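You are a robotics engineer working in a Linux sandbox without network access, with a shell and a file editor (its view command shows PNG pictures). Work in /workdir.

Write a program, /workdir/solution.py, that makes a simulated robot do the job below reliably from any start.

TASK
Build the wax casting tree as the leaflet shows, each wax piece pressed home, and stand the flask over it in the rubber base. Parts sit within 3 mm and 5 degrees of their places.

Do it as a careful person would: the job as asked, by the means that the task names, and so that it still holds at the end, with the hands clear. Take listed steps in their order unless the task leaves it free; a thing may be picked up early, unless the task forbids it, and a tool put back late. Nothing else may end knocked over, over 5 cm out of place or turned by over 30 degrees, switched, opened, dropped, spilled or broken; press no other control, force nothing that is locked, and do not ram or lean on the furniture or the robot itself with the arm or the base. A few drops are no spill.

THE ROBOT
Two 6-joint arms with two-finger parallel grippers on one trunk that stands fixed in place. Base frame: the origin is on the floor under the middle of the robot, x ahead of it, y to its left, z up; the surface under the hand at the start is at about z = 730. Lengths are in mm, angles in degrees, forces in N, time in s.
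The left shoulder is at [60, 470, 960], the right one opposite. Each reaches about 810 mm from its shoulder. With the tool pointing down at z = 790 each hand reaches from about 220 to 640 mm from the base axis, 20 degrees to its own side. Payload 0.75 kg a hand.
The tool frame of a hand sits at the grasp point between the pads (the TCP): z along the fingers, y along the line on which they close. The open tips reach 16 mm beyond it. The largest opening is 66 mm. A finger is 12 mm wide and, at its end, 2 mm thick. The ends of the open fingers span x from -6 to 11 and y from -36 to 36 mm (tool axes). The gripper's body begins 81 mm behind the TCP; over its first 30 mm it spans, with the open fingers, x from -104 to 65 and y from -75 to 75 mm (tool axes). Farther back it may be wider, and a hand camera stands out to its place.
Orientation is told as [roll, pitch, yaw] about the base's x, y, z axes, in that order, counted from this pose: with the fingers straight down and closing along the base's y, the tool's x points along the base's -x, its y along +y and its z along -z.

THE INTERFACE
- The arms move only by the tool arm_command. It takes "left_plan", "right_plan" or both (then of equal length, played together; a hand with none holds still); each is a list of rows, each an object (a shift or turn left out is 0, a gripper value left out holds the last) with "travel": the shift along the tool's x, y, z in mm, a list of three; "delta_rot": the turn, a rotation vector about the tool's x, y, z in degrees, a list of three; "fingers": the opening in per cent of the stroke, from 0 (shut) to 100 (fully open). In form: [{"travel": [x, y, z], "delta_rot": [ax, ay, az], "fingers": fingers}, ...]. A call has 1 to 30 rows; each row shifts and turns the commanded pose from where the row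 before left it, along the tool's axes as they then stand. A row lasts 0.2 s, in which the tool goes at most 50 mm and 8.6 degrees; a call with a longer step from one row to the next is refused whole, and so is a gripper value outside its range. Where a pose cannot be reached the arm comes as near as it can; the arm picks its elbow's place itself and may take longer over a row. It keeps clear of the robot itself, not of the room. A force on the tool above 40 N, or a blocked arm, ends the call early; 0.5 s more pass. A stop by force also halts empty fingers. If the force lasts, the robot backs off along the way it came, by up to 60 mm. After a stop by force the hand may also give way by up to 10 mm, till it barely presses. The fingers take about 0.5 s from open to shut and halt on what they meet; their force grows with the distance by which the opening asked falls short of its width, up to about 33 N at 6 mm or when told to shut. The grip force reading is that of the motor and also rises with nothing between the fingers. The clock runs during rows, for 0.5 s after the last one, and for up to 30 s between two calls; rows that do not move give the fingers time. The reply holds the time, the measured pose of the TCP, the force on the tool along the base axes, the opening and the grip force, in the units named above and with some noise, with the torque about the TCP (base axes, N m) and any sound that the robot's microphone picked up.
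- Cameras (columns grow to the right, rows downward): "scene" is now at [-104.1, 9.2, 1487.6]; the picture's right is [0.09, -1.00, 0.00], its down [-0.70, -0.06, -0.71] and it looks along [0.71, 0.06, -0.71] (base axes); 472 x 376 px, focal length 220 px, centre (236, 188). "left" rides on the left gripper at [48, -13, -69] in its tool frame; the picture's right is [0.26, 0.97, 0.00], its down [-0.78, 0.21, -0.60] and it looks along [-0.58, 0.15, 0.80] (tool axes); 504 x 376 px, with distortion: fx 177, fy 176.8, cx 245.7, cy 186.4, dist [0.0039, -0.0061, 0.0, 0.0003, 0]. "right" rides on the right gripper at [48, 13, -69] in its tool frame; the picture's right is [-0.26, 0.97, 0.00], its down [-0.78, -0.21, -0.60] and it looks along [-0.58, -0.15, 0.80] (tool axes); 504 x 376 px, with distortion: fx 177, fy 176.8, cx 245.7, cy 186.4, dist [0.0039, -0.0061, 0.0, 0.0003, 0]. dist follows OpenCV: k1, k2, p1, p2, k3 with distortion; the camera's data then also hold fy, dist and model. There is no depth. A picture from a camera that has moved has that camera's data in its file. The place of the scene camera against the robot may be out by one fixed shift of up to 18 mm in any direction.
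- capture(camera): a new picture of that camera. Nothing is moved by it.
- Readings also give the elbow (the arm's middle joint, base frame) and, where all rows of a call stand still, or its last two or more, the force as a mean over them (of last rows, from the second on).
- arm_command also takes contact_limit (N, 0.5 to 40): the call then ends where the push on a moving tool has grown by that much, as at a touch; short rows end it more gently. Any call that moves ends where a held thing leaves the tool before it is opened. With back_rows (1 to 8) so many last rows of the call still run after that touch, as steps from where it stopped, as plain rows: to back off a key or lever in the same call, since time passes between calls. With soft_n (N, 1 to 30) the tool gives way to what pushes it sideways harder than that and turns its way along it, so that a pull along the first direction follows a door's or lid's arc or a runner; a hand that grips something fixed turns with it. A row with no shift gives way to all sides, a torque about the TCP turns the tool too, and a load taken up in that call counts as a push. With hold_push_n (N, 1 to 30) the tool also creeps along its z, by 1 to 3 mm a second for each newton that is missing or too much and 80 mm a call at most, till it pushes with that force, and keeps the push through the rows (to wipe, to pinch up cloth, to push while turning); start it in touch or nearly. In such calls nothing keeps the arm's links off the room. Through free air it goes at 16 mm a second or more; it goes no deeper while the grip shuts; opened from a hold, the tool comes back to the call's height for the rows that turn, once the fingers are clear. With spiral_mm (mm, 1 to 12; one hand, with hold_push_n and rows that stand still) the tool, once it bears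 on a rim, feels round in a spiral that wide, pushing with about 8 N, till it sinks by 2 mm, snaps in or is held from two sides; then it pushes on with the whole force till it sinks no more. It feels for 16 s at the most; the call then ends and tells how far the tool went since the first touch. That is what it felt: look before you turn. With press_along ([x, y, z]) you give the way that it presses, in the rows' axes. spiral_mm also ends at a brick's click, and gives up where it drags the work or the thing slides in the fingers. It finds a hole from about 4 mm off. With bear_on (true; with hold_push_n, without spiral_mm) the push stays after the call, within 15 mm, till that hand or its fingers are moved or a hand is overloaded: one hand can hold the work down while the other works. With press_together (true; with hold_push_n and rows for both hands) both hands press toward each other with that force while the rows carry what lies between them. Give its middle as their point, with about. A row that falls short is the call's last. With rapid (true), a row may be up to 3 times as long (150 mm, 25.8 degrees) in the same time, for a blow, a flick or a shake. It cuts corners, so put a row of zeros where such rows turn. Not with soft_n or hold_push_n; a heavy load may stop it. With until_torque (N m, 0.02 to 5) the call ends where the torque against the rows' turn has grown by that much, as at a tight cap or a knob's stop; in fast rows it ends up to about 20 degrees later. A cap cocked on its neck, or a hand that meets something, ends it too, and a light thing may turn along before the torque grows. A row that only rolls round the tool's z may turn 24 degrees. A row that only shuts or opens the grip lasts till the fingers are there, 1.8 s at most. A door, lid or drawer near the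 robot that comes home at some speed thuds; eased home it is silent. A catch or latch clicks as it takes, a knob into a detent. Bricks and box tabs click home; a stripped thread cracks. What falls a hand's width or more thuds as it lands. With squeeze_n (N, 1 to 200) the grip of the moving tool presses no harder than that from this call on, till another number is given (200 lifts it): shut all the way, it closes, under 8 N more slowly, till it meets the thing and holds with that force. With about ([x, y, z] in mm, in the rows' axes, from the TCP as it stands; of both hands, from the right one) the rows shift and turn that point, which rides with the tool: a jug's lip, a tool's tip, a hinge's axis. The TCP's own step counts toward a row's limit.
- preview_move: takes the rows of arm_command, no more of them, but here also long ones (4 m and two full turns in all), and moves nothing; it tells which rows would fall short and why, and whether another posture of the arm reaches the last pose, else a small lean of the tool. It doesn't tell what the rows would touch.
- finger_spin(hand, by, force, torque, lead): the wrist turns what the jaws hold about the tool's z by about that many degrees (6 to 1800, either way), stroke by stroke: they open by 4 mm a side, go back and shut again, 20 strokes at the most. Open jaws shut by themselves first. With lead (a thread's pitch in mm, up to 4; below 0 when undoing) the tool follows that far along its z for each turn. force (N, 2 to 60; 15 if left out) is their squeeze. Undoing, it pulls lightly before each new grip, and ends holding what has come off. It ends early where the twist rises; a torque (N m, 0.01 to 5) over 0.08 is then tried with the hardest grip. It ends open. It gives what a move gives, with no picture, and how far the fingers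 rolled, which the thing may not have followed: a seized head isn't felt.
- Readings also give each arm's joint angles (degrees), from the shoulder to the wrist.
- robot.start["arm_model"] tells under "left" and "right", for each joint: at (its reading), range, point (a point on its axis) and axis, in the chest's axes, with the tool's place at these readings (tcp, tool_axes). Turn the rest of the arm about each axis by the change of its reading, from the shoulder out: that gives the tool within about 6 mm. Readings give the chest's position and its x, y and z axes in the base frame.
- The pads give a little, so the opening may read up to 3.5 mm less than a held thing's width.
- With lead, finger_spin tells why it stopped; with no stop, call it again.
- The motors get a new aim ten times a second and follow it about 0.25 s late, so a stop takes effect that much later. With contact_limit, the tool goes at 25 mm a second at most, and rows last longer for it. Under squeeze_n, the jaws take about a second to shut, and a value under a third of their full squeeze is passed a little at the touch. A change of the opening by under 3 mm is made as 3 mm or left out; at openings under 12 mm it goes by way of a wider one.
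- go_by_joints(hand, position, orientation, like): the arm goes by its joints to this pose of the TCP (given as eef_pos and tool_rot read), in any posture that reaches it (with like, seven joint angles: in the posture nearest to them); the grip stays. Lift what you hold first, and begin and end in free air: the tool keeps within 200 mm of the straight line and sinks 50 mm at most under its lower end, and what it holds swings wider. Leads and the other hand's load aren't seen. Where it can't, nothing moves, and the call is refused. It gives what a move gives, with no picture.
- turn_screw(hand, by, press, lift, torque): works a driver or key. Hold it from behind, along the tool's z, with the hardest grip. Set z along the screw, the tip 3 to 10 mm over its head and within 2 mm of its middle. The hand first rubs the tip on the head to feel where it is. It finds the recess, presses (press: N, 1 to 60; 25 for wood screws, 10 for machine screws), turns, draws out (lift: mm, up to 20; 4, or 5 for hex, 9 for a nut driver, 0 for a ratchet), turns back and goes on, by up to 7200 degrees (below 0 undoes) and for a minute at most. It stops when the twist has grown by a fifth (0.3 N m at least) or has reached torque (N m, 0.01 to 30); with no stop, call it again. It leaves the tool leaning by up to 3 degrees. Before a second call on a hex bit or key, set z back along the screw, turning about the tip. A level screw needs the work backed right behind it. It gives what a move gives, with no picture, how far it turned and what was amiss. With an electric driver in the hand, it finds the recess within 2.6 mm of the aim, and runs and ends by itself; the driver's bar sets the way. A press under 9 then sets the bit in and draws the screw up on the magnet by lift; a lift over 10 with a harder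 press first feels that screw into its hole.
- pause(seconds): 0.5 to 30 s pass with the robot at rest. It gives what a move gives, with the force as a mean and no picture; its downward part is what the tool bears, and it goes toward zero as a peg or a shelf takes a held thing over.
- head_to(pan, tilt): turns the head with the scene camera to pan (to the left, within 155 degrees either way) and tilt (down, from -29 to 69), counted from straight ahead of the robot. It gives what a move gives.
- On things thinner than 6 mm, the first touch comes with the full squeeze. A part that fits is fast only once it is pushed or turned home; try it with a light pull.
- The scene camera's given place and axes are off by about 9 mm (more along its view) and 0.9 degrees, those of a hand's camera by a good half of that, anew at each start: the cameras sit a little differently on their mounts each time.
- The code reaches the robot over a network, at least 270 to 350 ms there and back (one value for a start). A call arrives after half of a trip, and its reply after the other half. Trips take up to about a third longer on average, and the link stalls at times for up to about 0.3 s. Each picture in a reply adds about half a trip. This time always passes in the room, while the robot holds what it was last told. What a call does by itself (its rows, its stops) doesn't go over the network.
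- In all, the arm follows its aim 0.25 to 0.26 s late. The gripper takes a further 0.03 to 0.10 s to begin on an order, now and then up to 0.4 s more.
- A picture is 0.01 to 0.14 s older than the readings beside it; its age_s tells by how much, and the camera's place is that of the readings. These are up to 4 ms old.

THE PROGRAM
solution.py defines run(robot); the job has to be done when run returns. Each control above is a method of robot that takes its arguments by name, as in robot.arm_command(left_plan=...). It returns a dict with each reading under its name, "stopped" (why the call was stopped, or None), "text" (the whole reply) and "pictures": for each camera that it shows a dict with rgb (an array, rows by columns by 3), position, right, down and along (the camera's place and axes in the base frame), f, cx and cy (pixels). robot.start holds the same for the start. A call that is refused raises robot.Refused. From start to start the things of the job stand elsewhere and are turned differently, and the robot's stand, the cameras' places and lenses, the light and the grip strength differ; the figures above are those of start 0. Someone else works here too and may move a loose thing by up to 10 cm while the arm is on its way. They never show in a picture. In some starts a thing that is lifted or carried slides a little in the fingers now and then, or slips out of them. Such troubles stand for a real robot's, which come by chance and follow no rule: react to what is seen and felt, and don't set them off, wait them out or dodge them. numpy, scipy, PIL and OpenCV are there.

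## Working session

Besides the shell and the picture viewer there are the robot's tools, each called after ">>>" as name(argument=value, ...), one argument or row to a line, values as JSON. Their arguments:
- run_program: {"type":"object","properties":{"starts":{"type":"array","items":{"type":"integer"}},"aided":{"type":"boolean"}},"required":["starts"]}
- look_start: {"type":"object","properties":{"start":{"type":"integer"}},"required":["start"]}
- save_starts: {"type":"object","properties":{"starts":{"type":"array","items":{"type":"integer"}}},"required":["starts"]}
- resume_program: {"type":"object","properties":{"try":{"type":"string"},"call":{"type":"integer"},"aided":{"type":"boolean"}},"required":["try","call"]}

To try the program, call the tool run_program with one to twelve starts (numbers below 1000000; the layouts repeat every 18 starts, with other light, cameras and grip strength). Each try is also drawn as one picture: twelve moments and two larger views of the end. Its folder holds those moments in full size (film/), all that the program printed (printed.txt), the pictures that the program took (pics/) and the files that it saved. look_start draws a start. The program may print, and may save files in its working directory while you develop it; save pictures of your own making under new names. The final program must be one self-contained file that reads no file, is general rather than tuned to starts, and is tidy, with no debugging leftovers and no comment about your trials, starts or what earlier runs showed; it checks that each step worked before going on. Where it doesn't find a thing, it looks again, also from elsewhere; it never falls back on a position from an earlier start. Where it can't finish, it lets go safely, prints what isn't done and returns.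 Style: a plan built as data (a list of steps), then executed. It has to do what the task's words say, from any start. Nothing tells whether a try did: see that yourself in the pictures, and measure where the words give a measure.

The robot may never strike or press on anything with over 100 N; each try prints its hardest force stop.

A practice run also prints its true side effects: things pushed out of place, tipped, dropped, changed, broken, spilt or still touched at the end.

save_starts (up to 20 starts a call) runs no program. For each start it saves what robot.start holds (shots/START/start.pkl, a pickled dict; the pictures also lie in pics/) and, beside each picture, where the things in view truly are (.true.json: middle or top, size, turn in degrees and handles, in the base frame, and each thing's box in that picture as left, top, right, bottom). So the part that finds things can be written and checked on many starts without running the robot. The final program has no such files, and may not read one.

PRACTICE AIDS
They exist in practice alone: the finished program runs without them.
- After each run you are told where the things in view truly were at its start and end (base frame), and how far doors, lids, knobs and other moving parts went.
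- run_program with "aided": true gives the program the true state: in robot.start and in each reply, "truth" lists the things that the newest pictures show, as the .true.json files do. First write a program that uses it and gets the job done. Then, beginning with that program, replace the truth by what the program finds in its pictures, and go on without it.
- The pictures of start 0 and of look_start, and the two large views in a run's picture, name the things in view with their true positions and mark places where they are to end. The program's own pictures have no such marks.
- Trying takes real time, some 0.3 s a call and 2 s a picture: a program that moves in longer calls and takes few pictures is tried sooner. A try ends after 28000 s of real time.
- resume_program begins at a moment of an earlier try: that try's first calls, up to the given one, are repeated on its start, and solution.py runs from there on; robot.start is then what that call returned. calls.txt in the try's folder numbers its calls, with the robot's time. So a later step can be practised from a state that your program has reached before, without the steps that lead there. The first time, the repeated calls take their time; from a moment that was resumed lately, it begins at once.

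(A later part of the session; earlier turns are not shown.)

```bash
cd /workdir && cat src/a_geometry* src/b_models* src/g_motion*
```

```text
"""Builds the wax casting tree and stands the flask over it.

Every thing is a solid model whose outline is fitted to the camera pictures. One Kalman filter
holds the places of the things together with the errors of the arms and of the cameras.
Lengths are in mm and joint angles in degrees.
"""
import contextlib
import functools
import itertools

import cv2
import numpy as np
from scipy.linalg import block_diag
from scipy.spatial import ConvexHull
from scipy.spatial.distance import cdist
from scipy.spatial.transform import Rotation

# ------------------------------------------------------------------------------------ geometry

EX, EY, EZ = np.eye(3)
DEG = np.pi / 180


class Trouble(Exception):
    """A step could not be done."""


def unit(v):
    return v / np.maximum(np.linalg.norm(v, axis=-1, keepdims=True), 1e-12)


def skew(v):
    return np.array([[0, -v[2], v[1]], [v[2], 0, -v[0]], [-v[1], v[0], 0]])


def turn(vector):
    """The rotation matrix of a rotation vector in radians."""
    angle = max(np.linalg.norm(vector), 1e-12)
    K = skew(np.asarray(vector) / angle)
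    return np.eye(3) + np.sin(angle) * K + (1 - np.cos(angle)) * K @ K


def pose(R=np.eye(3), p=(0, 0, 0)):
    T = np.eye(4)
    T[:3, :3], T[:3, 3] = R, p
    return T


def shift(x=0, y=0, z=0):
    return pose(p=(x, y, z))


def spin(degrees, axis=EZ):
    return pose(turn(axis * degrees * DEG))


def inverse(T):
    return pose(T[:3, :3].T, -T[:3, :3].T @ T[:3, 3])


def carry(T, points):
    return np.asarray(points) @ T[:3, :3].T + T[:3, 3]


def twist(x):
    return pose(turn(x[3:]), x[:3])


def untwist(T):
    return np.r_[T[:3, 3], Rotation.from_matrix(T[:3, :3]).as_rotvec()]


def adjoint(T):
    R = T[:3, :3]
    return np.block([[R, skew(T[:3, 3]) @ R], [np.zeros((3, 3)), R]])


def between(A, B, share):
    return A @ twist(share * untwist(inverse(A) @ B))


def heading(T):
    return np.arctan2(T[1, 0], T[0, 0]) / DEG


def angle_between(a, b):
    return np.arccos(np.clip(unit(a) @ unit(b), -1, 1)) / DEG


def wrap(angle, period=360):
    return (angle + period / 2) % period - period / 2


def spread(mm, degrees):
    """Six standard deviations of a pose; each argument is one number or three."""
    return np.r_[np.ones(3) * mm, np.ones(3) * degrees * DEG]


def distinct(rows, cell):
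    """One of the rows for each cell of a grid."""
    return rows[np.unique(np.round(rows / cell) + 0.0, axis=0, return_index=True)[1]]


def box(*ranges):
    return np.array(list(itertools.product(*ranges)), float)


def circle(radius, sides):
    t = np.arange(sides + 1) * 2 * np.pi / sides
    return radius * (1 + (np.pi / sides) ** 2 / 3) * np.c_[np.cos(t), np.sin(t)]


def rod(a, b, radius, end_radius=None, sides=16):
    a, b = np.array(a, float), np.array(b, float)
    along = unit(b - a)
    across = unit(np.cross(along, EY if abs(along[1]) < 0.9 else EX))
    rim = circle(1, sides)[1:] @ [across, np.cross(along, across)]
    return np.vstack([a + radius * rim, b + (end_radius or radius) * rim])


def post(x, y, low, high, radius, end_radius=None, sides=16):
    return rod([x, y, low], [x, y, high], radius, end_radius, sides)


def lathe(section, sides):
    """The convex pieces of a ring whose section is given as (radius, z) corners."""
    rims = np.array([np.c_[circle(r, sides), np.full(sides + 1, z)] for r, z in section])
    return [rims[:, i:i + 2].reshape(-1, 3) for i in range(sides)]


def tube(inner, outer, low, high, sides=36):
    return lathe(list(itertools.product((inner, outer), (low, high))), sides)


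def loft(sections):
    return [np.vstack(pair) for pair in zip(sections, sections[1:])]


class Shape:
    """A solid made of convex parts, given as (material, list of corner arrays) pairs."""

    def __init__(self, *groups):
        self.parts = [corners for _, parts in groups for corners in parts]
        self.material = np.array([material for material, parts in groups for _ in parts])
        self.faces, balls, edges = [], [], []
        for number, corners in enumerate(self.parts):
            hull = ConvexHull(corners)
            normals = hull.equations[:, :3]
            self.faces.append(distinct(hull.equations, 1e-4))
            middle = (corners.min(0) + corners.max(0)) / 2
            balls.append([*middle, np.linalg.norm(corners - middle, axis=1).max()])
            edges += [[*corners[face[i - 1]], *corners[face[i - 2]], *normals[f], *normals[other], number]
                      for f, face in enumerate(hull.simplices) for i, other in enumerate(hull.neighbors[f])
                      if other > f and normals[f] @ normals[other] < 0.99999]
        most = max(map(len, self.faces))
        self.planes = np.array([np.vstack([p, np.tile(p[0], (most - len(p), 1))]) for p in self.faces])
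        self.balls, self.edges = np.array(balls), np.array(edges)
        self.corners = np.vstack(self.parts)
        self.middle, self.half = (self.corners.min(0) + self.corners.max(0)) / 2, np.ptp(self.corners, axis=0) / 2
        self.radius = np.linalg.norm(self.corners - self.middle, axis=1).max()
        self.probes = distinct(self.corners, 2 + self.radius / 12)

    def cast(self, eye, rays):
        """Distance, material and surface normal where each ray first meets the solid."""
        offset = self.balls[:, :3] - eye
        tangent = (offset ** 2).sum(1) - self.balls[:, 3] ** 2
        near = offset @ rays.T > np.where(tangent > 0, np.sqrt(np.abs(tangent)), -np.inf)[:, None]
        nearness, material, normal = np.full(len(rays), 1e-9), np.full(len(rays), ROOM), np.zeros_like(rays)
        for part in np.flatnonzero(near.any(1)):
            ray, normals = np.flatnonzero(near[part]), self.faces[part][:, :3]
            height = normals @ eye + self.faces[part][:, 3] + 1e-9
            crossing = (normals / -height[:, None]) @ rays[ray].T
            entries = crossing[height > 0]
            entry = entries.min(0) if len(entries) else 0
            hit = entry > np.maximum(crossing[height < 0].max(0), nearness[ray])
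            if hit.any():
                nearness[ray[hit]], material[ray[hit]] = entry[hit], self.material[part]
                normal[ray[hit]] = normals[height > 0][entries[:, hit].argmin(0)]
        return 1 / nearness, material, normal

    def outline(self, eye, step):
        """Points on the outline and the creases, a given angle apart, with their outward normals."""
        a, b, first, second = np.split(self.edges[:, :12], 4, axis=1)
        front, other = ((eye - a) * first).sum(1) > 0, ((eye - a) * second).sum(1) > 0
        keep = (front != other) | (front & ((first * second).sum(1) < 0.5))
        a, b, outward, part = a[keep], b[keep], (first + second)[keep], self.edges[keep, 12].astype(int)
        length = np.linalg.norm(unit(a - eye) - unit(b - eye), axis=1) / step
        ends = np.r_[0, np.cumsum(length)]
        at = np.arange(0.5, ends[-1])
        i = np.searchsorted(ends, at) - 1
        points = a[i] + ((at - ends[i]) / length[i])[:, None] * (b - a)[i]
        normals = unit(np.cross((b - a)[i], points - eye))
        normals *= np.sign((normals * outward[i]).sum(1) + 1e-9)[:, None]
        return points, normals, self.material[part[i]]

    def filling(self, step):
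        """A grid of points that fills the solid."""
        grid = self.middle + box(*[np.arange(step / 2 - half, half, step) for half in self.half])
        return grid[np.any([(grid @ p[:, :3].T + p[:, 3]).max(1) < 0 for p in self.planes], axis=0)]

    def clearance(self, points, radii, within):
        """A lower bound of the distance between the solid and a set of balls."""
        near = (np.abs(points - self.middle) - self.half).max(1) - radii < within
        if not near.any():
            return within
        points, radii = points[near], radii[near]
        rough = np.linalg.norm(points[:, None] - self.balls[:, :3], axis=2) - self.balls[:, 3]
        i, part = np.nonzero(rough - radii[:, None] < within)
        planes = self.planes[part]
        distance = (np.einsum("nfj,nj->nf", planes[..., :3], points[i]) + planes[..., 3]).max(1)
        return (np.maximum(distance, rough[i, part]) - radii[i]).min(initial=within)


# -------------------------------------------------------------------------------------- models

ROOM, TABLE, BOARD, WOOD, YELLOW, RED, GREEN, RUBBER, STEEL, SHADE, HOLE, FINGER, ROBOT = range(13)
# How each material looks beside the board: log(R/G), log(G/B) and a share of log brightness.
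LOOKS = np.array([[-0.15, -0.15, 0.2], [-0.05, 0.1, 0.25], [0, 0, 0], [0.15, 0.2, 0.1], [0.05, 0.7, 0.15],
                  [0.9, -0.15, -0.1], [-0.9, 0.25, 0.05], [-0.25, -0.25, -0.35], [-0.08, -0.08, -0.15],
                  [-0.08, -0.08, -0.45], [0, 0, -0.7], [-0.25, -0.25, -0.35], [-0.25, -0.25, -0.35]])

PEG = 9.0
BOSS_TOP, BASE_FLOOR, BASE_RIM, RACK_TOP = 22.0, 8.0, 20.0, 14.0
RED_TOP, RED_CUP_TOP, GREEN_TOP, GREEN_CUP_TOP = 45.5, 29.2, 53.5, 40.5
RED_CUPS = [(27, 0), (0, 27), (-27, 0), (0, -27)]
GREEN_CUPS = [(17.7, 17.7), (-17.7, 17.7), (-17.7, -17.7), (17.7, -17.7)]
RACKS = {"ring": [(-110, y) for y in (290, 240, 190, 140)],
         "leaf": [(-20, y) for y in (290, 240, 190, 140)],
         "fan": [(70, 190)]}
LOOSE = ("red", "green", "flask")
PUCKS = [(-105, -135), (-105, -240)]
FLASK_RADIUS, FLASK_BORE, FLASK_HEIGHT, FLASK_WEIGHT = 44.3, 42.3, 140.0, 4.5
FLASK_HOLES = [(angle + 15 * (row % 2), 30 + 20 * row) for row in range(5) for angle in range(0, 360, 30)]


def round_hole(x, y, z):
    return post(x, y, z - 0.1, z + 0.05, 2.2, sides=12)


def square_hole(x, y, z):
    return box((x - 3.1, x + 3.1), (y - 3.1, y + 3.1), (z - 0.1, z + 0.05))


def tier(colour, trunk, hole, cups, cup_top):
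    low = cup_top - 12.5
    return Shape((colour, [box((-2.7, 2.7), (-2.7, 2.7), (0, PEG)), *trunk]),
                 (colour, [post(x, y, low, cup_top, 5.1) for x, y in cups]),
                 (colour, [rod([0, 0, low - 4.7], [x, y, low + 0.5], 2.3, sides=8) for x, y in cups]),
                 (HOLE, [hole] + [round_hole(x, y, cup_top) for x, y in cups]))


def flat_piece(sections):
    stem = [post(0, 0, 0.1, PEG, 1.85, 2, sides=12), post(0, 0, PEG, 14, 3.55, 1.95, sides=12)]
    return Shape((YELLOW, stem + loft(sections)))


def blade(taper, widths):
    """A leaf-like piece with a lens-shaped section, from its half widths at several heights."""
    lens = np.sign(circle(1, 12)[1:]) * np.abs(circle(1, 12)[1:]) ** 0.8
    return flat_piece([np.c_[lens * [2 + taper * (width - 7), width], np.full(12, z)] for z, width in widths])


def band():
    section = [(side * share, radius) for side in (-1, 1) for share, radius in ((0.7, 9.3), (1, 10.1), (0.65, 10.9))]
    return flat_piece([np.array([[x * (3.07 + 0.66 * z), radius * y, 24.9 + radius * z] for x, radius in section])
                       for y, z in circle(1, 20)])


def finger(side, grow=0.0):
    """One finger in the tool's frame, with the jaws shut."""
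    sections = [(16 + grow, -1.2, 7.9, 1.1), (-20, -13.6, 15.4, 17.1), (-38, -19.6, 19.2, 24.4),
                (-48, -23, 28.1, 25.4), (-54, -25, 27.8, 26), (-60, -23.5, 23.2, 27.9), (-81, -17, 17, 26)]
    parts = loft([box((far - grow, near + grow), side * np.array([1.55 - 0.09 * z - grow, back + grow]), (z,))
                  for z, far, near, back in sections])
    return Shape((ROBOT if grow else FINGER, parts[:2]), (ROBOT, parts[2:]))


SHAPES = {
    "board": Shape((BOARD, [box((-180, 140), (-330, 330), (-9, 0))]),
                   (WOOD, [box((x - 11, x + 11), (120, 310), (0, RACK_TOP)) for (x, _), *_ in RACKS.values()]),
                   (WOOD, tube(52.6, 59.9, 0, 6) + [post(x, y, 0, RACK_TOP, 14) for x, y in PUCKS]),
                   (HOLE, [round_hole(x, y, RACK_TOP) for holes in RACKS.values() for x, y in holes]),
                   (HOLE, [square_hole(x, y, RACK_TOP) for x, y in PUCKS])),
    "base": Shape((RUBBER, tube(45, 52, 0, BASE_RIM) + [post(0, 0, 0, BASE_FLOOR, 48), post(0, 0, 0, BOSS_TOP, 12)]),
                  (HOLE, [square_hole(0, 0, BOSS_TOP)])),
    "red": tier(RED, [post(0, 0, PEG, RED_TOP, 5.9), post(0, 0, 34, RED_TOP, 6.8)],
                square_hole(0, 0, RED_TOP), RED_CUPS, RED_CUP_TOP),
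    "green": tier(GREEN, [post(0, 0, PEG, GREEN_TOP, 5.9)], round_hole(0, 0, GREEN_TOP), GREEN_CUPS, GREEN_CUP_TOP),
    "ring": band(),
    "leaf": blade(0.09, [(13, 0.9), (16, 3.2), (20, 6.5), (25, 8.2), (30, 7.9), (35, 6.2), (39, 3.9), (43.4, 0.4)]),
    "fan": blade(0, [(13, 1.45), (18, 2.45), (24, 4.45), (30, 7.5), (35, 10.5), (38, 9.8), (40.9, 2.2)]),
    "flask": Shape((STEEL, tube(FLASK_BORE, FLASK_RADIUS, 0, FLASK_HEIGHT)),
                   (SHADE, tube(FLASK_BORE - 0.1, FLASK_BORE + 0.1, 0, FLASK_HEIGHT - 0.1)),
                   (HOLE, [carry(spin(angle), rod([FLASK_RADIUS, 0, z], [FLASK_RADIUS + 0.15, 0, z], 4.7, sides=10))
                           for angle, z in FLASK_HOLES])),
    "table": Shape((TABLE, [box((-215, 330), (-370, 900), (-40, -9))])),
    "leaflet": Shape((ROOM, [np.vstack([box((150, 230), (-330, 330), (-9,)), box((200, 230), (-330, 330), (265,))])])),
    "platform": Shape((ROBOT, [box((-300, 203), (-630, 630), (755, 835)), box((-300, -60), (-90, 90), (835, 1550))])),
}


# -------------------------------------------------------------------------------------- motion

PARKED = np.array([0, 0, 105, 0, 62, 0.0])
HOVER = 25.0
STRAY = 100.0  # how far someone else may move a loose thing
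SWAY = 4.0  # the room that a carried thing gets to sag and swing, for each newton of its weight


class Room:
    """The free space of an arm, at one opening and with its load, above a floor and among all that stands still."""

    def __init__(self, world, arm, gap, spare=(), alone=False, floor=0):
        bodies = [body for body in world.things + world.fixtures if body not in spare and body is not arm.held]
        solids, other = [(body.shape, body.world(), 0) for body in bodies], world.other(arm)
        descent, parts = (other.move.seat.rise, other.parts + [other.held]) if other.held else (0, other.parts)
        for drop in () if alone else np.linspace(0, descent, int(descent / 35 + 1.9)):
            solids += [(body.shape, shift(z=-drop) @ body.world(), 6) for body in parts]
        self.solids = [(shape, inverse(T), margin) for shape, T, margin in solids]
        self.bounds = np.array([[*carry(T, shape.middle), shape.radius + margin] for shape, T, margin in solids])
        loose = [body for body in bodies if body.name in LOOSE and not body.placed]
        self.loose = np.reshape([[*body.middle[:2], carry(body.world(), body.shape.corners)[:, 2].max(),
                                  body.shape.half[0]] for body in loose], (-1, 4))
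        self.arm, self.gap, self.floor, self.rng = arm, gap, floor, world.rng
        probes = carry(arm.held.T, arm.held.shape.probes) if arm.held and arm.held not in spare else []
        self.load = np.array([[*probe, 0 if alone else SWAY * arm.weight] for probe in probes])

    def gaps(self, q, within=15):
        """The arm's clearance in a posture from each solid and, last, from the floor."""
        points, radii = self.arm.balls(q, self.gap, self.load)
        gaps = np.minimum(np.r_[(cdist(self.bounds[:, :3], points) - radii).min(1) - self.bounds[:, 3],
                                (points[:, 2] - radii).min() - self.floor], within)
        for i in np.flatnonzero(gaps[:-1] < within):
            shape, T, margin = self.solids[i]
            gaps[i] = shape.clearance(carry(T, points), radii + margin, within)
        return gaps

    def at(self, q, within=15):
        return -np.inf if np.isnan(q).any() else self.gaps(q, within).min()

    def leeway(self, q, stray=STRAY):
        """The arm's clearance in a posture, wherever the loose things may have strayed to."""
        points, radii = self.arm.balls(q, self.gap, self.load)
        aside = cdist(self.loose[:, :2], points[:, :2]) - self.loose[:, 3:] - stray
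        return (np.maximum(aside, points[:, 2] - self.loose[:, 2:3]) - radii).min(initial=STRAY)

    def route(self, start, goal, patience):
        """The corners of a free joint path, or None.

        Two trees grow from its ends: first upwards, to pass high over the loose things, then by chance.
        """
        place = lambda q: self.arm.kinematics.forward(q)[:2, 3]
        ends = [(q, self.gaps(q, 20) - 0.5, place(q), self.leeway(q) - 5) for q in (start, goal)]

        def clear(q, need):
            eased = np.minimum(*(gaps + need / 12 * np.abs(q - end).max() for end, gaps, _, _ in ends))
            return (self.gaps(q, 20) > np.minimum(need, eased)).all()

        def aloft(q):
            return self.leeway(q) > min(20, *(room + max(np.hypot(*place(q) - xy) - 25, 0) for _, _, xy, room in ends))

        def free(a, b):
            return all(aloft(q) and clear(q, 16) if attempt < 24 else clear(q, 16 - attempt / 40)
                       for q in self.rng.permutation(np.linspace(a, b, int(np.abs(b - a).max() / 1.2) + 2)))

        trees = [[start]], [[goal]]
        for attempt in range(patience if ends[1][1].min() > -1 else 0):
            mine, theirs = trees[attempt % 2], trees[1 - attempt % 2]
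            if attempt:
                path = mine[-1] if attempt < 24 else mine[self.rng.integers(len(mine))]
                step = np.array([0, -3.0, 0, 0, 0, 0]) + self.rng.normal(size=6) * (attempt >= 24) * [3, 3, 4, 5, 5, 5]
                q = path[-1] + step * (1 if attempt < 24 else self.rng.uniform(0.4, 3))
                if not (within_limits(q) and free(path[-1], q)):
                    continue
                mine.append(path + [q])
            rest = theirs[-1] if attempt < 24 else min(theirs, key=lambda way: way[-1][1] + self.rng.normal(0, 8))
            if free(mine[-1][-1], rest[-1]):
                corners = (mine[-1] + rest[::-1])[::-1 if attempt % 2 else 1]
                for i in range(len(corners) - 2, 0, -1):
                    if free(corners[i - 1], corners[i + 1]):
                        del corners[i]
                return corners
        return None


def check_hold(arm):
    if arm.held and arm.gap < arm.move.grip.width * 0.5 - 0.5:
        raise Lost(arm.held)


def is_parked(arm):
    return np.abs(arm.q - PARKED).max() < 5


def travel(world, arm, goal, gap=None, speed=35, priority=True, floor=0):
    """Takes an arm to a posture round all obstacles; an empty hand goes to the given opening.

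    An arm with priority has the other one parked if that is in its way.
    """
    other = world.other(arm)
    priority = priority and not other.held and not is_parked(other)
    for _ in range(3):
        corners = Room(world, arm, max(arm.gap, gap or 0), floor=floor).route(arm.q, goal, 16 if priority else 300)
        if corners:
            done = arm.follow([q for a, b in zip(corners, corners[1:]) for q in arm.glide(a, b, speed)], gap)
            check_hold(arm)
            if done:
                return
        elif priority:
            priority = False
            with contextlib.suppress(Trouble):
                park(world, other)
        else:
            break
    raise Trouble(f"the {arm.name} arm finds no free way")


def park(world, arm, priority=False):
    if not is_parked(arm):
        travel(world, arm, PARKED, speed=45, priority=priority)


def clear_hands(world):
    for arm in world.arms:
        park(world, arm, priority=True)


def vantages(world, arm, points, eyes, floor):
    """Postures, turned by chance, that put the camera at the eyes with the points in view beside the hand."""
    rng, count, (x, y, _) = world.rng, len(eyes), (points.mean(0) - eyes).T
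    angles = np.c_[np.arctan2(y, x) / DEG + rng.uniform(-55, 55, count), -rng.uniform(-5, 70, count), rng.normal(0, 10, count)]
    poses = np.tile(np.eye(4), (count, 1, 1))
    poses[:, :3, :3] = Rotation.from_euler("ZYX", angles, degrees=True).as_matrix() @ TOOL_DOWN
    poses[:, :3, 3] = eyes - poses[:, :3, :3] @ arm.camera.T[:3, 3]
    postures = arm.angles_for(poses)
    rays = unit(points - eyes[:, None]) @ poses[:, :3, :3]
    seen = rays @ arm.camera.T[:3, :3]
    good = (np.abs(seen[..., :2]) < seen[..., 2:] * [1.1, 0.85]).all((1, 2)) & ~np.isnan(postures[:, 0])
    good = np.flatnonzero(good & (np.minimum(poses[:, 2, 3], eyes[:, 2]) > floor))
    hand = arm.covers + [arm.housing]
    for margin in (0.12 * EX, -0.12 * EX, 0.12 * EY, -0.12 * EY):
        sights = unit(rays[good] + margin).reshape(-1, 3)
        hits = first_hits(hand, [part.T for part in hand], arm.camera.T[:3, 3], sights)[1]
        good = good[(hits == ROOM).reshape(len(good), len(points)).all(1)]
    return postures[good], eyes[good]


def watch(world, arm, points, distances, cost, floor=0, ignored=()):
    """Takes an arm to the best place from which its camera has a clear view; tells if there is one.

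    The cost is a function of the camera's positions, and floor is the least height of the hand.
    """
    rng, count = world.rng, 3000
    away = Rotation.from_euler("ZY", rng.uniform((-180, -75), (180, -5), (count, 2)), degrees=True).apply(EX)
    eyes = points.mean(0) + away * rng.uniform(*distances, (count, 1))
    scene = [body for body in world.scene() if body not in arm.parts and body not in ignored]
    poses = [body.world() for body in scene]
    for point in points:
        eyes = eyes[first_hits(scene, poses, point, unit(eyes - point))[0] > np.linalg.norm(eyes - point, axis=1)]
    if not len(eyes):
        return False
    eyes = eyes[np.argsort(cost(eyes))[(rng.random(15000) ** 2 * len(eyes)).astype(int)]]
    postures, eyes = vantages(world, arm, points, eyes, max(floor, world.board.position[2]) + 25)
    effort = np.abs(postures - arm.q).max(1) + 5 * np.maximum(np.abs(postures[:, 3]) - 90, 0)
    postures = postures[np.argsort(cost(eyes) + 0.001 * effort)]
    room = Room(world, arm, arm.gap, floor=floor)
    ranks = np.unique((np.linspace(0, 1, 700, endpoint=False) ** 2 * len(postures)).astype(int))[:len(postures)]
    free = (posture for stray, need, tried in ((STRAY / 2, 17, ranks[:len(ranks) // 2]), (0, 12, ranks))
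            for posture in postures[tried] if room.leeway(posture, stray) > 0 and room.at(posture, 18) > need)
    for posture in itertools.islice(free, 3):
        try:
            travel(world, arm, posture, floor=floor)
            return True
        except Trouble:
            continue
    return False
```

```bash
cd /workdir && cat src/i_grasp* src/k_job*
```

```text
# ------------------------------------------------------------------------------------ planning

class Grip:
    """A way to hold a thing. Its frame lies between the pads, with y along the closing line and z up.

    aligns: how truly the pads line the thing up, in degrees about the frame's axes.
    askew: how far the thing turns in its rack to suit the pads. low: the tips rest on the board.
    """

    def __init__(self, frame, tilt, width, opening, cost, aligns, askew=0, bite=5, low=False):
        self.frame, self.width, self.opening, self.cost = frame, width, opening, cost
        self.aligns, self.askew, self.low = np.array(aligns), askew, low
        self.hold = frame @ lean(0, tilt) @ shift(-3, 0, bite - 16)
        self.take = spin(askew) @ self.hold


def face_grips(height, width, stiff=False):
    """Grips on the faces of a flat piece; a stiff one does not quite line up with the pads."""
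    return [Grip(spin(side) @ shift(z=height), tilt, width, 22 + abs(askew) / 4,
                 abs(tilt - 42) / 5 + abs(askew) / 4 + 30 * bool(stiff and askew),
                 (1, 50, 50 if stiff and not askew else 1), askew)
            for side, tilt, askew in box((-90, 90), range(22, 63, 5), (0, -9, 9, -17, 17, -25, 25))]


def edge_grips(height, width, lying):
    """Grips on the edges of a flat piece; lying is the height of these edges when it lies on the board."""
    grips = [Grip(spin(side) @ shift(z=height), tilt, width, width + 14, 8 + abs(tilt - 42) / 5, (50, 50, 50))
             for side, tilt in box((0, 180), range(22, 73, 5))]
    return grips + [Grip(spin(side) @ shift(lying - 6.3, 0, height), tilt, width, width + 12, 60 + abs(tilt - 66) / 5,
                         (50, 50, 50), low=True) for side, tilt in box((0, 180), range(50, 87, 4))]


def trunk_grips(height, width):
    return [Grip(spin(side) @ shift(z=height), tilt, width, 30, abs(tilt - 35) / 5, (1, 50, 50))
            for side, tilt in box(range(0, 360, 15), range(5, 70, 10))]


def wall_grips(radius, top, width):
    return [Grip(spin(angle) @ shift(radius, 0, top - 9 + tilt / 12) @ spin(side), tilt, width, 28,
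                 abs(tilt - 20) / 5, (4, 50, 50), bite=9)
            for angle, side, tilt in box(range(0, 360, 15), (-90, 90), (0, 10, 20, 30, 40, 48, 55))]


GRIPS = {"ring": face_grips(31, 6.7) + edge_grips(25, 21.6, 3.3),
         "leaf": face_grips(30, 3.8, stiff=True) + edge_grips(26.5, 16.2, 2.5),
         "fan": face_grips(32, 3.8, stiff=True) + edge_grips(35.5, 20.8, 2.3),
         "red": trunk_grips(39, 12.2), "green": trunk_grips(47, 11),
         "flask": wall_grips(FLASK_RADIUS - 1, FLASK_HEIGHT, 2.8)}


class Seat:
    """A place for a thing: its pose there, the turns that look alike, and how it goes in.

    depth: how far it sinks in. rise: the height it is brought in at. play: how far off it may seem once it is in.
    """

    def __init__(self, parent, T, turns, depth=PEG, rise=PEG + HOVER, play=2.5, snaps=True):
        self.parent, self.T, self.turns, self.play = parent, T, turns, play
        self.depth, self.rise, self.snaps, self.filled = depth, rise, snaps, False

    def world(self):
        return self.parent.world() @ self.T


class Move:
    """An arm takes a thing by a grip to a seat, where it stands at one of the seat's turns."""

    def __init__(self, arm, body, grip, seat, turn_):
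        self.arm, self.body, self.grip, self.seat, self.turn = arm, body, grip, seat, turn_
        self.bias = np.zeros(3)

    def goal(self, rise):
        """The tool's pose with the held thing so far above its seat.

        The thing is upright, but high up it may lean towards the arm to spare that a full stretch.
        """
        foot, hold = self.seat.world() @ shift(z=rise), spin(self.turn) @ inverse(self.body.T)
        axis = unit(np.cross(foot[:3, 3] - self.arm.kinematics.shoulder, EZ)) @ foot[:3, :3]
        angles = np.linspace(0, np.clip((rise - PEG - HOVER) / 9, 0, 14), 8)
        poses = np.array([foot @ spin(angle, axis) @ hold for angle in angles])
        return poses[np.argmin(strain(self.arm.angles_for(poses)) + angles / 10)]

    def miss(self):
        """How far the foot of the thing is beside and above its seat."""
        x, y, z = carry(inverse(self.seat.world()), self.body.position)
        return np.hypot(x, y), z


def strain(q):
    """How awkward postures are: stretched out, with a straight wrist or near a joint's stop."""
    over = [(q[..., 1] - 52) / 4, (30 - q[..., 4]) / 6, (np.abs(q[..., 3]) - 110) / 15, (np.abs(q[..., 5]) - 130) / 15,
            (q[..., 4] - 105) / 6, (52 - q[..., 2]) / 7]
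    return np.nan_to_num((np.maximum(over, 0) ** 2).sum(0), nan=np.inf)


def reach_cost(arm, poses, rises):
    """The strain of tool poses and of the places straight above them."""
    costs = [strain(arm.angles_for(shift(z=rise) @ poses.reshape(-1, 4, 4))) for rise in rises]
    return np.max(costs, axis=0).reshape(poses.shape[:-2])


def raised(T, rise):
    """A tool pose drawn back upwards in the plane between the fingers."""
    return shift(*rise * unit(EZ - T[2, 1] * T[:3, 1])) @ T


def headroom(world, arm, body, gap, T):
    """The least clearance of the hand on its way down to a tool pose."""
    room = Room(world, arm, gap, spare=[body], alone=True)
    return min(room.at(q, 8) for q in arm.angles_for(np.array([raised(T, rise) for rise in (0, 12, HOVER)])))


def pick_headroom(world, arm, body, grip):
    """The least clearance of the open hand on its way to a grip; that to the thing itself counts double."""
    T = body.world() @ grip.take
    room = headroom(world, arm, body, grip.opening, raised(T, 5 * grip.low))
    for q in arm.angles_for(np.array([raised(T, rise) for rise in (0, 8, 16)])) if room > 0 else ():
        points, radii = arm.balls(q, grip.opening)
        room = min(room, 2 * body.shape.clearance(carry(inverse(body.world()), points), radii, 8))
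    return room


def crowding(clearance):
    return np.inf if clearance < 2 else 40 / clearance - 5


def by_cost(option):
    return option[0]


def cheapest(costs, extra):
    """The index with the least sum of a known cost and an extra one that is dear to work out."""
    best = np.inf, None
    for tried, i in enumerate(np.argsort(costs, axis=None)):
        index = np.unravel_index(i, costs.shape)
        if costs[index] >= best[0] or best[1] and tried > 300:
            break
        best = min(best, (costs[index] + extra(*index), index), key=by_cost)
    return best


def is_upright(body):
    return angle_between(body.world()[:3, 2], EZ) < 30


def plan_move(world, arm, body, seat):
    """The best way for an arm to take a thing to a seat, with its cost."""
    upright = is_upright(body)
    grips = [grip for grip in GRIPS[body.name] if not (grip.low if upright else grip.askew)]
    takes = body.world() @ np.array([grip.take for grip in grips])
    places = seat.world() @ np.array([spin(angle) for angle in seat.turns]) @ np.array([[grip.hold] for grip in grips])
    costs = reach_cost(arm, takes, (0, HOVER)) / 2 + [grip.cost for grip in grips] + (takes[:, 2, 1] / 0.2) ** 2
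    costs = costs[:, None] + reach_cost(arm, places, (0, min(seat.rise, 80)))
    picking = functools.cache(lambda i: crowding(pick_headroom(world, arm, body, grips[i])))
    cost, index = cheapest(costs, lambda i, j: picking(i) if picking(i) == np.inf else
                           picking(i) + crowding(headroom(world, arm, body, grips[i].width + 9, places[i, j])))
    return cost, index and Move(arm, body, grips[index[0]], seat, seat.turns[index[1]])


def stands(world, body):
    """The free holes on the board where a wax part can be stood for a new grip."""
    others = [thing for thing in world.things if thing not in (body, world.board)]
    middles = carry(inverse(world.board.world()), [thing.middle for thing in others])[:, :2]
    apart = 3 + body.shape.half[1] + np.array([thing.shape.half[1] for thing in others])
    if body.name in RACKS:
        yaws = (0, -20, 20) if is_upright(body) else (0, -20, 20, -45, 45, 90)
        holes, turns = itertools.chain(*RACKS.values()), (0, 180)
    else:
        holes, yaws, turns = [] if body is world.flask else PUCKS, (0,), (0, 90, 180, 270)
    return [Seat(world.board, shift(x, y, RACK_TOP - PEG) @ spin(yaw), turns, snaps=False)
            for x, y in holes if (cdist([(x, y)], middles) > apart).all() for yaw in yaws]


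def plan_relay(world, arms, body, seat):
    """The best move of a wax part to a stand from which one of the arms can take it on to its seat."""
    best, home = (np.inf, None), body.T
    for stand in stands(world, body):
        body.T = stand.T
        onward = min(plan_move(world, arm, body, seat)[0] for arm in arms)
        body.T = home
        for arm in world.arms if onward < best[0] else ():
            cost, move = plan_move(world, arm, body, stand)
            best = min(best, (cost + onward, move), key=by_cost)
    return best


def plan_stow(world, arm):
    """The best move of the held piece to a stand, or None."""
    moves = [Move(arm, arm.held, arm.move.grip, stand, yaw) for stand in stands(world, arm.held) for yaw in stand.turns]
    goals = np.reshape([move.goal(0) for move in moves], (-1, 4, 4))
    room = lambda i: crowding(headroom(world, arm, arm.held, arm.gap + 10, goals[i]))
    index = moves and cheapest(reach_cost(arm, goals, (0, PEG + HOVER)), room)[1]
    return moves[index[0]] if index else None


def plan_step(world, name, seats):
    """The next move towards filling one of the seats with a thing of the given kind."""
    bodies = [body for body in world.stock[name] if not body.placed]
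    seats, arms = [seat for seat in seats if not seat.filled], world.arms
    if name in RACKS:
        arms, side = [world.builder], np.sign(world.builder.kinematics.shoulder[1])
        bodies.sort(key=lambda body: -side * body.position[1])
        seats.sort(key=lambda seat: side * seat.T[1, 3])
    for body in bodies:
        cost, move = min((plan_move(world, arm, body, seats[0]) for arm in arms), key=by_cost)
        if cost > 25:
            detour, relay = plan_relay(world, arms, body, seats[0])
            move = relay if detour + 15 < cost else move
        if move:
            return move
    raise Lost(bodies[0], "cannot be taken to its place")


def arc(world, angle, count):
    """The movements that turn the base through an angle in so many steps, and leave it level in its ring."""
    start, goal = world.base.world(), world.board.world() @ spin(heading(world.base.T) + angle)
    return np.array([between(start, goal, share) @ inverse(start) for share in np.linspace(0, 1, count + 1)])


def plan_turn(world, handle, angle):
    """The arm and the grip that take a part of the tree farthest through an angle, and the angle that is left."""
    grips = [grip for grip in GRIPS[handle.name] if not (grip.askew or grip.low)]
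    for share in (1, 0.85, 0.7, 0.55):
        poses = np.array([arc(world, share * angle + 4 * np.sign(angle), 3) @ handle.world() @ grip.hold
                          for grip in grips])
        costs = np.array([reach_cost(arm, poses, (0, HOVER)).max(1) for arm in world.arms])
        room = lambda i, j: min(headroom(world, world.arms[i], handle, grips[j].opening, T) for T in poses[j])
        index = cheapest(costs + [grip.cost for grip in grips], lambda i, j: crowding(room(i, j)))[1]
        if index:
            return world.arms[index[0]], grips[index[1]], (1 - share) * angle
    raise Trouble("no way to turn the tree")


def plan_stance(world):
    """Which arm sets the flat pieces, and how far the base is turned to bring their cups within its reach."""
    red = shift(z=BOSS_TOP - PEG)
    green = red @ shift(z=RED_TOP - PEG)
    seats = np.array([red @ shift(x, y, RED_CUP_TOP - PEG) for x, y in RED_CUPS]
                     + [green @ shift(x, y, GREEN_CUP_TOP - PEG) for x, y in GREEN_CUPS])
    holds = np.array([grip.hold for grip in GRIPS["ring"] if grip.cost < 5 and not grip.askew])
    takes = {name: np.array([grip.take for grip in GRIPS[name] if grip.cost < 15]) for name in RACKS}
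    pieces = [piece.world() @ takes[name] for name in RACKS for piece in world.stock[name]]
    options = []
    for arm in world.arms:
        relays = sum(reach_cost(arm, poses, [0]).min() > 15 for poses in pieces)
        for angle in (0, -20, 20, -28, 28, -36, 36):
            worst = reach_cost(arm, world.board.world() @ spin(angle) @ seats[:, None] @ holds, [0]).min(1).max()
            options.append((worst + 3 * relays + (4 + abs(angle) / 20) * bool(angle), arm, angle))
    return min(options, key=by_cost)[1:]


# ----------------------------------------------------------------------------------------- job

def write_off(world, body):
    """Forgets the place of a thing that was moved or has slipped; what is left in the fingers is laid down."""
    for arm in world.arms:
        if arm.held is body and arm.gap > 1.2:
            lay_down(world, arm)
        elif arm.held is body:
            let_go(arm, world.board)
    world.things = [thing for thing in world.things if thing is not body]


def find_missing(world):
    for body in itertools.chain(*reversed(world.stock.values())):
        if not body.placed and (body not in world.things or body.name in LOOSE and body.misses >= 2):
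            find(world, body)


def fill(world, name, seats):
    """Fills each of the seats with a thing of the given kind.

    After a setback the step is tried again; after two in a row the thing is gripped or sought anew.
    """
    move, in_a_row, setbacks = None, 0, 0
    while not all(seat.filled for seat in seats):
        try:
            if not (move and move.arm.held):
                find_missing(world)
                move = plan_step(world, name, seats)
                pick(world, move)
            insert(world, move)
            release(world, move)
            in_a_row = 0
        except Trouble as trouble:
            in_a_row, setbacks = in_a_row + 1, setbacks + 1
            if setbacks > 6 + len(seats):
                raise
            print(f"Trying again: {trouble}.")
            if isinstance(trouble, Lost) and not trouble.body.placed:
                write_off(world, trouble.body)
            elif in_a_row % 2 == 0 and move and move.arm.held:
                put_away(world, move.arm)
            elif in_a_row % 2 == 0 and move and not move.body.placed:
                write_off(world, move.body)


def take_stance(world):
    world.builder, angle = plan_stance(world)
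    turn_tree(world, world.red, angle, 5)


def give_up(world):
    """Puts down what the hands hold, if need be where it is, and takes them clear."""
    for arm in world.arms:
        with contextlib.suppress(Trouble):
            if arm.held:
                put_away(world, arm)
        with contextlib.suppress(Trouble):
            if arm.held:
                let_go(arm, world.board)
                withdraw(arm, arm.gap + 10)
    with contextlib.suppress(Trouble):
        clear_hands(world)


def make_plan(world):
    """The leaflet's steps, as (what, action, arguments)."""
    square, flat, any_way = (0, 90, 180, 270), (0, 180), range(0, 360, 15)
    trunk = lambda parent, top: [Seat(parent, shift(z=top - PEG), square)]
    cups = lambda parent, places, top: [Seat(parent, shift(x, y, top - PEG), flat) for x, y in places]
    rim = [Seat(world.base, shift(z=BASE_FLOOR), any_way, BASE_RIM - BASE_FLOOR, rise=165, play=5, snaps=False)]
    return [
        ("find the board", find_board, ()),
        ("find the tiers and the flask", find_missing, ()),
        ("press the red tier into the base", fill, ("red", trunk(world.base, BOSS_TOP))),
        ("bring the cups within reach", take_stance, ()),
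        ("press the rings into the red cups", fill, ("ring", cups(world.red, RED_CUPS, RED_CUP_TOP))),
        ("press the green tier into the red one", fill, ("green", trunk(world.red, RED_TOP))),
        ("press the leaves into the green cups", fill, ("leaf", cups(world.green, GREEN_CUPS, GREEN_CUP_TOP))),
        ("press the fan into the top", fill, ("fan", cups(world.green, [(0, 0)], GREEN_TOP))),
        ("leave the tree square to the board", turn_tree, (world.stock["fan"][0], 0, 2.5)),
        ("stand the flask in the base", fill, ("flask", rim)),
        ("take the hands clear", clear_hands, ()),
    ]


def run(robot):
    world = World(robot)
    plan = make_plan(world)
    for number, (what, action, arguments) in enumerate(plan):
        try:
            action(world, *arguments)
        except Trouble as trouble:
            print(f"Giving up: {trouble}. Not done: " + "; ".join(step[0] for step in plan[number:]) + ".")
            give_up(world)
            return
        print(f"Done: {what}.")
```

```bash
cd /workdir && cat src/j_handle* src/f_world*
```

```text
# ------------------------------------------------------------------------------------ handling

SLIDES = box(range(-7, 8), range(-7, 8), range(-42, 43, 3))
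SLIDE_POSES = np.array([shift(x, 0, z) @ spin(angle, EY) for x, z, angle in SLIDES])
# The flask's way into the rim: height over its seat, tilt and sideways shift of its foot.
FLASK_WAY = np.array([(145, 0, 0), (120, 0, 0), (95, 0, 0), (70, 0, 0), (48, 0, 0),
                      (34, 5, -3), (22, 5, -4.5), (9.5, 5, -4.5), (8, 5, 7), (5, 0, 4)])


def settle(arm, goal, point, tolerance):
    """Nudges a point of the hand to where it would be with the tool at the goal."""
    for _ in range(5):
        now = carry(arm.tool.world(), point)
        error = carry(goal, point) - now
        if arm.force[2] > 12:
            raise Trouble(f"the {arm.name} hand has come down on something")
        if np.linalg.norm(error) < tolerance:
            return
        arm.nudge(now, error, np.ones(3))


def confirm(world, arm, body):
    """Makes sure that a thing stands where it is believed to be, or nearly."""
    view = arm.view()
    if not world.fit(view, arm, [body]) and body.samples:
        body.loosen(spread((3, 3, 1), (4, 4, 8)), shift(*body.shape.middle))
        if not world.fit(view, arm, [body]):
            raise Lost(body)


def reach_for(world, arm, body, grip):
    """Brings the open fingers down round a thing, checking on the way that it is still there."""
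    goal = lambda rise: raised(body.world() @ grip.take, rise)
    far = arm.angles_for(np.array([goal(rise) for rise in (70, 55, 40, HOVER)]))
    room = Room(world, arm, grip.opening, alone=True)
    travel(world, arm, next((q for q in far if room.at(q) > 10), arm.exact(goal(HOVER))), grip.opening)
    if Room(world, arm, grip.opening, spare=[body]).at(arm.exact(goal(0))) < 1:
        park(world, world.other(arm))
    last, pinch = 2 * grip.low, carry(inverse(grip.hold), grip.frame[:3, 3])
    if body.name in LOOSE:
        confirm(world, arm, body)
    else:
        world.fit(arm.view(), arm)
    try:
        for rise, step in ((18, 10), (last, 4)):
            arm.slide(goal(rise), step)
            confirm(world, arm, body)
        settle(arm, goal(last), pinch, 1.0)
    except Trouble:
        withdraw(arm, grip.opening)
        raise
    if grip.low:
        arm.press(goal(-1), carry(goal(0), pinch), 2)


def shut_on(arm, body, grip):
    arm.grip(0, rest=5)
    if abs(arm.gap - grip.width) > 1.5 + 0.1 * grip.width:
        withdraw(arm, grip.opening)
        raise Lost(body)


def withdraw(arm, gap, rise=HOVER + 10):
    arm.grip(gap, rest=4)
    arm.slide(raised(arm.tool.world(), rise), 6)


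def pick(world, move):
    arm, body, grip = move.arm, move.body, move.grip
    reach_for(world, arm, body, grip)
    shut_on(arm, body, grip)
    body.T = body.T @ spin(grip.askew)
    body.attach(arm.tool)
    arm.move, arm.weight = move, FLASK_WEIGHT * (body is world.flask)
    turning = 6 if grip.aligns[2] < 5 else 0.6 if body.name in RACKS else 2
    body.loosen(spread((0.7, 2, 0.5), (3, 2, turning)), grip.frame)
    body.pin(inverse(grip.hold), spread((50, 0.25, 50), grip.aligns), grip.frame)
    arm.slide(shift(z=HOVER) @ arm.tool.world(), 4)
    check_hold(arm)
    study(world, arm, [arm])


def study(world, arm, eyes, slack=1.0):
    """Finds anew how the thing sits in the fingers, allowing for ever larger slides."""
    body, grip, views = arm.held, arm.move.grip.frame, [(eye, eye.view()) for eye in eyes]
    for sweep, mm, degrees in ((False, 1.2 * slack, 4 * slack), (True, 1.2, 4), (False, 5, 15)):
        if sweep and body is not world.flask:
            slides = grip @ SLIDE_POSES @ inverse(grip)
            scores = sum(view.scan(body, [body], world.scene(eye), body.world() @ slides) for eye, view in views)
            body.T = body.T @ slides[np.argmax(scores - 0.0005 * np.abs(SLIDES).sum(1))]
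        body.loosen(spread((mm, 0.2, mm), (0.4, degrees, 0.1 if body.name in RACKS else degrees / 3)), grip)
        found, clear = False, True
        for eye, view in views:
            found |= world.fit(view, eye, [body])
            clear &= body.samples < 40 or body.support > body.least + 0.1 and body.footing > 0.45
        if found and clear:
            return
    if not found and body is not world.flask:
        raise Lost(body)


def post_observer(world, arm, seat):
    """Takes the free hand's camera to where it sees best how the held thing leans between the fingers."""
    mouth, size = carry(seat.world(), seat.depth * EZ), arm.held.shape.radius
    across = arm.tool.world()[:3, 1]

    def doubt(eyes):
        rays = (eyes - mouth)[:, None] / 130
        square = (rays ** 2).sum(-1, keepdims=True)
        sureness = (np.eye(3) - rays * rays.transpose(0, 2, 1) / square) / square + np.outer(across, across)
        return np.sqrt(np.diagonal(np.linalg.inv(sureness + 0.02 * np.eye(3)), axis1=1, axis2=2) @ [1, 1, 0.5]) / 2

    heights, ignored = ([1, 60, 120], world.things) if arm.held is world.flask else ([1, 10, 22], [arm.held])
    points = mouth + np.vstack([np.outer(heights, EZ), np.c_[circle(3.5, 4)[1:], np.full(4, heights[1] / 2)]])
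    return watch(world, world.other(arm), points, (50 + 1.5 * size, 330), doubt, ignored=ignored)


def lower(world, move, eyes):
    """Feels a peg down to the mouth of its seat; tells whether it got there in line."""
    arm, seat = move.arm, move.seat
    arm.slide(move.goal(seat.depth + 9), 4, relax=False)
    study(world, arm, eyes, 0.3)
    for _ in range(14):
        error = carry(seat.world(), seat.depth * EZ) - arm.held.position
        height, aside = -error[2], np.hypot(*error[:2])
        if height < 0.2:
            return aside < 2
        error[2] = np.clip(-1 - height, -2.5, 0) if aside < 0.7 + 0.2 * height else np.clip(2 - height, -2, 1)
        arm.nudge(arm.held.position, error, np.array([1, 1, 0.7]))
        check_hold(arm)
        if height > 2:
            arm.trim()
    return height < 1.5


def hook_in(world, move, eyes):
    """Lowers the flask over the tree, tilts its far edge into the rim, draws it against that and rights it.

    The arm's bias is learnt on the long way down; a second try starts just above the rim.
    """
    arm, seat = move.arm, move.seat
    way, start = unit((arm.held.middle - arm.tool.position) * [1, 1, 0]), move.miss()[1]
    for height, tilt, aside in FLASK_WAY[FLASK_WAY[:, 0] < max(start - 10, 23)]:
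        foot = carry(seat.world(), height * EZ)
        tip = shift(*foot + aside * way - move.bias) @ spin(tilt, np.cross(EZ, way)) @ shift(*-foot)
        arm.slide(tip @ move.goal(height), 4 if height > 40 else 2, relax=False)
        check_hold(arm)
        if height > seat.depth and start > 50:
            study(world, arm, eyes, 0.3)
            move.bias += 0.6 * (arm.held.position - carry(seat.world(), height * EZ) - aside * way)
    return True


def snapped(world):
    return any("snap" in sound for sound in world.sounds)


def enter(move):
    """Wiggles the thing down into its seat with a light push."""
    for force, sway in ((4, 2.5), (4, 3.5), (5, 4)):
        move.arm.press(move.goal(move.miss()[1] - 2), move.body.position, force, sway)
        check_hold(move.arm)
        aside, height = move.miss()
        if height < 2.5 or aside > move.seat.play + 0.5:
            return


def press_home(world, move):
    """Presses ever harder, as long as the thing stays in line, until it snaps."""
    for force in range(8, 25, 4):
        aside, height = move.miss()
        if snapped(world) or aside > 4.5 or height < -3.5:
            return
        move.arm.press(move.goal(height - 0.7), move.body.position, force)
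        check_hold(move.arm)


def sink(world, move, eyes):
    """Works a thing home from the mouth of its seat, looking after each push; tells whether it got there."""
    world.sounds, down = [], False
    for push in range(4):
        if down:
            press_home(world, move)
        else:
            enter(move)
        move.arm.slacken()
        world.base.loosen(spread((0.3, 0.3, 0), (0, 0, 0.7)))
        if snapped(world):
            return True
        study(world, move.arm, eyes)
        aside, height = move.miss()
        if aside > move.seat.play or not -3 < height < move.seat.depth - 3:
            return False
        if height < 2 and not move.seat.snaps:
            return True
        down = move.seat.snaps and (height < 2.5 or push > 0)
    return False


def back_off(move):
    """Lifts the held thing if it is in its seat or just over it."""
    aside, height = move.miss()
    if aside < 15 and height < move.seat.rise - 15:
        arm, rise = move.arm, move.seat.rise
        arm.slide(move.goal(rise) if arm.weight else shift(z=rise - height) @ arm.tool.world(), 4)


def insert(world, move):
    """Takes the held thing to its seat and presses it home."""
    arm, body, seat = move.arm, move.body, move.seat
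    approach = hook_in if body is world.flask else lower
    back_off(move)
    travel(world, arm, arm.exact(move.goal(seat.rise)))
    eyes = [world.other(arm), arm] if post_observer(world, arm, seat) else [arm]
    for attempt in range(3):
        study(world, arm, eyes)
        if headroom(world, arm, body, arm.gap, move.goal(0)) < attempt - 1.5:
            raise Trouble(f"the {body.name} sits askew in the fingers")
        if approach(world, move, eyes) and sink(world, move, eyes):
            return
        arm.slide(shift(z=seat.depth + 14 - move.miss()[1]) @ arm.tool.world(), 4)
    raise Trouble(f"the {body.name} does not go in")


def let_go(arm, parent):
    if arm.weight:
        arm.weight = 0
        arm.slacken()
    arm.held.attach(parent)
    arm.move = None


def release(world, move):
    """Lets go of a thing in its seat, and looks whether it stays there."""
    arm, body, seat = move.arm, move.body, move.seat
    let_go(arm, seat.parent)
    turn_ = wrap(heading(inverse(seat.T) @ body.T), 90 if body in (world.red, world.green) else 360)
    body.reset(seat.parent, seat.T @ spin(turn_), spread(0.2 if seat.snaps else 0.7, (0.5, 0.5, 1)))
    seat.filled = body.placed = seat.snaps
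    withdraw(arm, arm.gap + 10)
    confirm(world, arm, body)
    if np.abs(move.miss()).max() > 2.5:
        raise Trouble(f"the {body.name} is not in its seat")
    seat.filled, body.placed = True, seat.parent is not world.board


def lay_down(world, arm):
    """Sets the held thing down on a bare part of the board."""
    body, move = arm.held, arm.move
    back_off(move)
    spots = carry(world.board.world(), box(range(-130, 100, 30), range(-290, 100, 30), [0]))
    goals = np.array([shift(*spot - move.seat.world()[:3, 3]) for spot in spots]) @ move.goal(0)
    room = Room(world, arm, arm.gap + 10, alone=True)
    costs = reach_cost(arm, goals, (0, HOVER)) + np.linalg.norm(spots - body.position, axis=1) / 100
    index = cheapest(costs, lambda i: 60 - 3 * room.at(arm.angles_for(shift(z=20) @ goals[i])[0], 20))[1]
    if index:
        travel(world, arm, arm.exact(shift(z=HOVER + 10) @ goals[index]))
        arm.slide(goals[index], 3)
    let_go(arm, world.board)
    world.things.remove(body)
    withdraw(arm, arm.gap + 10)


def put_away(world, arm):
    """Frees a hand: a flat piece goes back into a rack if it can, anything else onto the board."""
    with contextlib.suppress(Trouble):
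        back_off(arm.move)
        move = plan_stow(world, arm)
        if move:
            arm.move = move
            insert(world, move)
            release(world, move)
    if arm.held:
        lay_down(world, arm)


def swing(world, arm, angle):
    """Takes a hand that grips the tree round the base's axis, and looks how far the tree has followed."""
    base, start = world.base, arm.tool.world()
    arm.follow([arm.exact(T @ start) for T in arc(world, angle, 3 + int(abs(angle) / 2))[1:]], relax=False)
    base.T = base.T @ spin(0.8 * heading(arm.tool.world() @ inverse(start)))
    base.loosen(spread((0.5, 0.5, 0), (0, 0, 4)))
    world.board.loosen(spread((1, 1, 0), (0, 0, 0.3)))
    world.fit(arm.view(), arm)


def turn_tree(world, handle, angle, tolerance):
    """Turns the tree with its base, by its topmost part, until it stands at an angle to the board."""
    missing = lambda: angle - heading(inverse(world.board.world()) @ world.red.world())
    for _ in range(4):
        if abs(missing()) < tolerance and world.base.T[2, 3] < 1.5:
            return
        arm, grip, rest = plan_turn(world, handle, missing())
        reach_for(world, arm, handle, grip)
        shut_on(arm, handle, grip)
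        with contextlib.suppress(Trouble):
            for _ in range(3):
                if abs(missing() - rest) > tolerance / 2 or world.base.T[2, 3] > 1.5:
                    swing(world, arm, missing() - rest)
        arm.slacken()
        withdraw(arm, grip.opening)
        world.base.loosen(spread((0.3, 0.3, 0), (0, 0, 1.5)))
        world.fit(arm.view(), arm)
    if abs(missing()) > 2 * tolerance:
        raise Trouble("the tree does not turn")


# --------------------------------------------------------------------------------------- world

KNOCK = spread((4, 4, 3), (3, 3, 6))  # how far the base may be jolted in its ring


class Lost(Trouble):
    """A thing has to be sought anew."""

    def __init__(self, body, how="is not where it was"):
        super().__init__(f"the {body.name} {how}")
        self.body = body


class World:
    """The robot and what it knows of the things on the table."""

    def __init__(self, robot):
        self.robot, self.belief, self.rng = robot, Belief(), np.random.default_rng(0)
        self.left, self.right = self.arms = [Arm(self, name) for name in ("left", "right")]
        self.board = self.body("board", None, np.eye(4), spread(1, 1))
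        self.base = self.body("base", self.board, np.eye(4), spread((0.6, 0.6, 0.1), (0.1, 0.1, 0.4)))
        self.stock = {name: [self.body(name, self.board, shift(x, y, RACK_TOP - PEG), spread(0.2, (0.5, 0.5, 0.3)))
                             for x, y in holes] for name, holes in RACKS.items()}
        self.stock |= {name: [self.body(name, self.board, np.eye(4), spread(1, 1))] for name in LOOSE}
        self.red, self.green, self.flask = (self.stock[name][0] for name in LOOSE)
        self.things, self.fixtures, self.sounds = [], [self.body("platform", None, np.eye(4))], []
        self.head = self.builder = None

    def body(self, name, parent, T, sigma=None):
        return Body(self.belief, name, SHAPES[name], parent, T, sigma)

    def ask(self, control, **arguments):
        """Calls the robot and takes in the readings and sounds of its reply."""
        try:
            reply = getattr(self.robot, control)(**arguments)
        except self.robot.Refused as reason:
            raise Trouble(f"{control} was refused: {reason}") from None
        if reply.get("heard"):
            self.sounds.append(reply["heard"])
        for arm in self.arms:
            if arm.name + "_eef_pos" in reply:
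                arm.read(reply)
        return reply

    def other(self, arm):
        return self.right if arm is self.left else self.left

    def scene(self, eye=None):
        parts = [part for arm in self.arms for part in arm.parts if arm is not eye or part not in arm.links]
        return self.things + self.fixtures + parts

    def fit(self, view, eye=None, needed=()):
        """Fits all known things to a picture, and counts how often a thing was missed in its place."""
        found = view.fit(self.things, self.scene(eye), self.rng, needed)
        tree = max([self.base] + [tier for tier in (self.red, self.green) if tier.placed], key=lambda body: body.samples)
        if tree.samples > 60 and tree.support < 0.35:
            found |= self.refit(view, eye, self.base, KNOCK, [tree, *needed])
        for body in self.things:
            if found and body.samples > 60 and not 0.15 < body.support < 0.3:
                body.misses = body.misses + 1 if body.support < 0.2 else 0
        return found

    def refit(self, view, eye, node, sigma, needed):
        """Fits a picture again with more doubt about one node; the doubt stays only if that helps."""
        before = self.belief.P.copy()
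        self.belief.P[node.slot, node.slot] += np.diag(sigma ** 2)
        found = view.fit(self.things, self.scene(eye), self.rng, needed)
        if not found:
            self.belief.P = before
        return found
```

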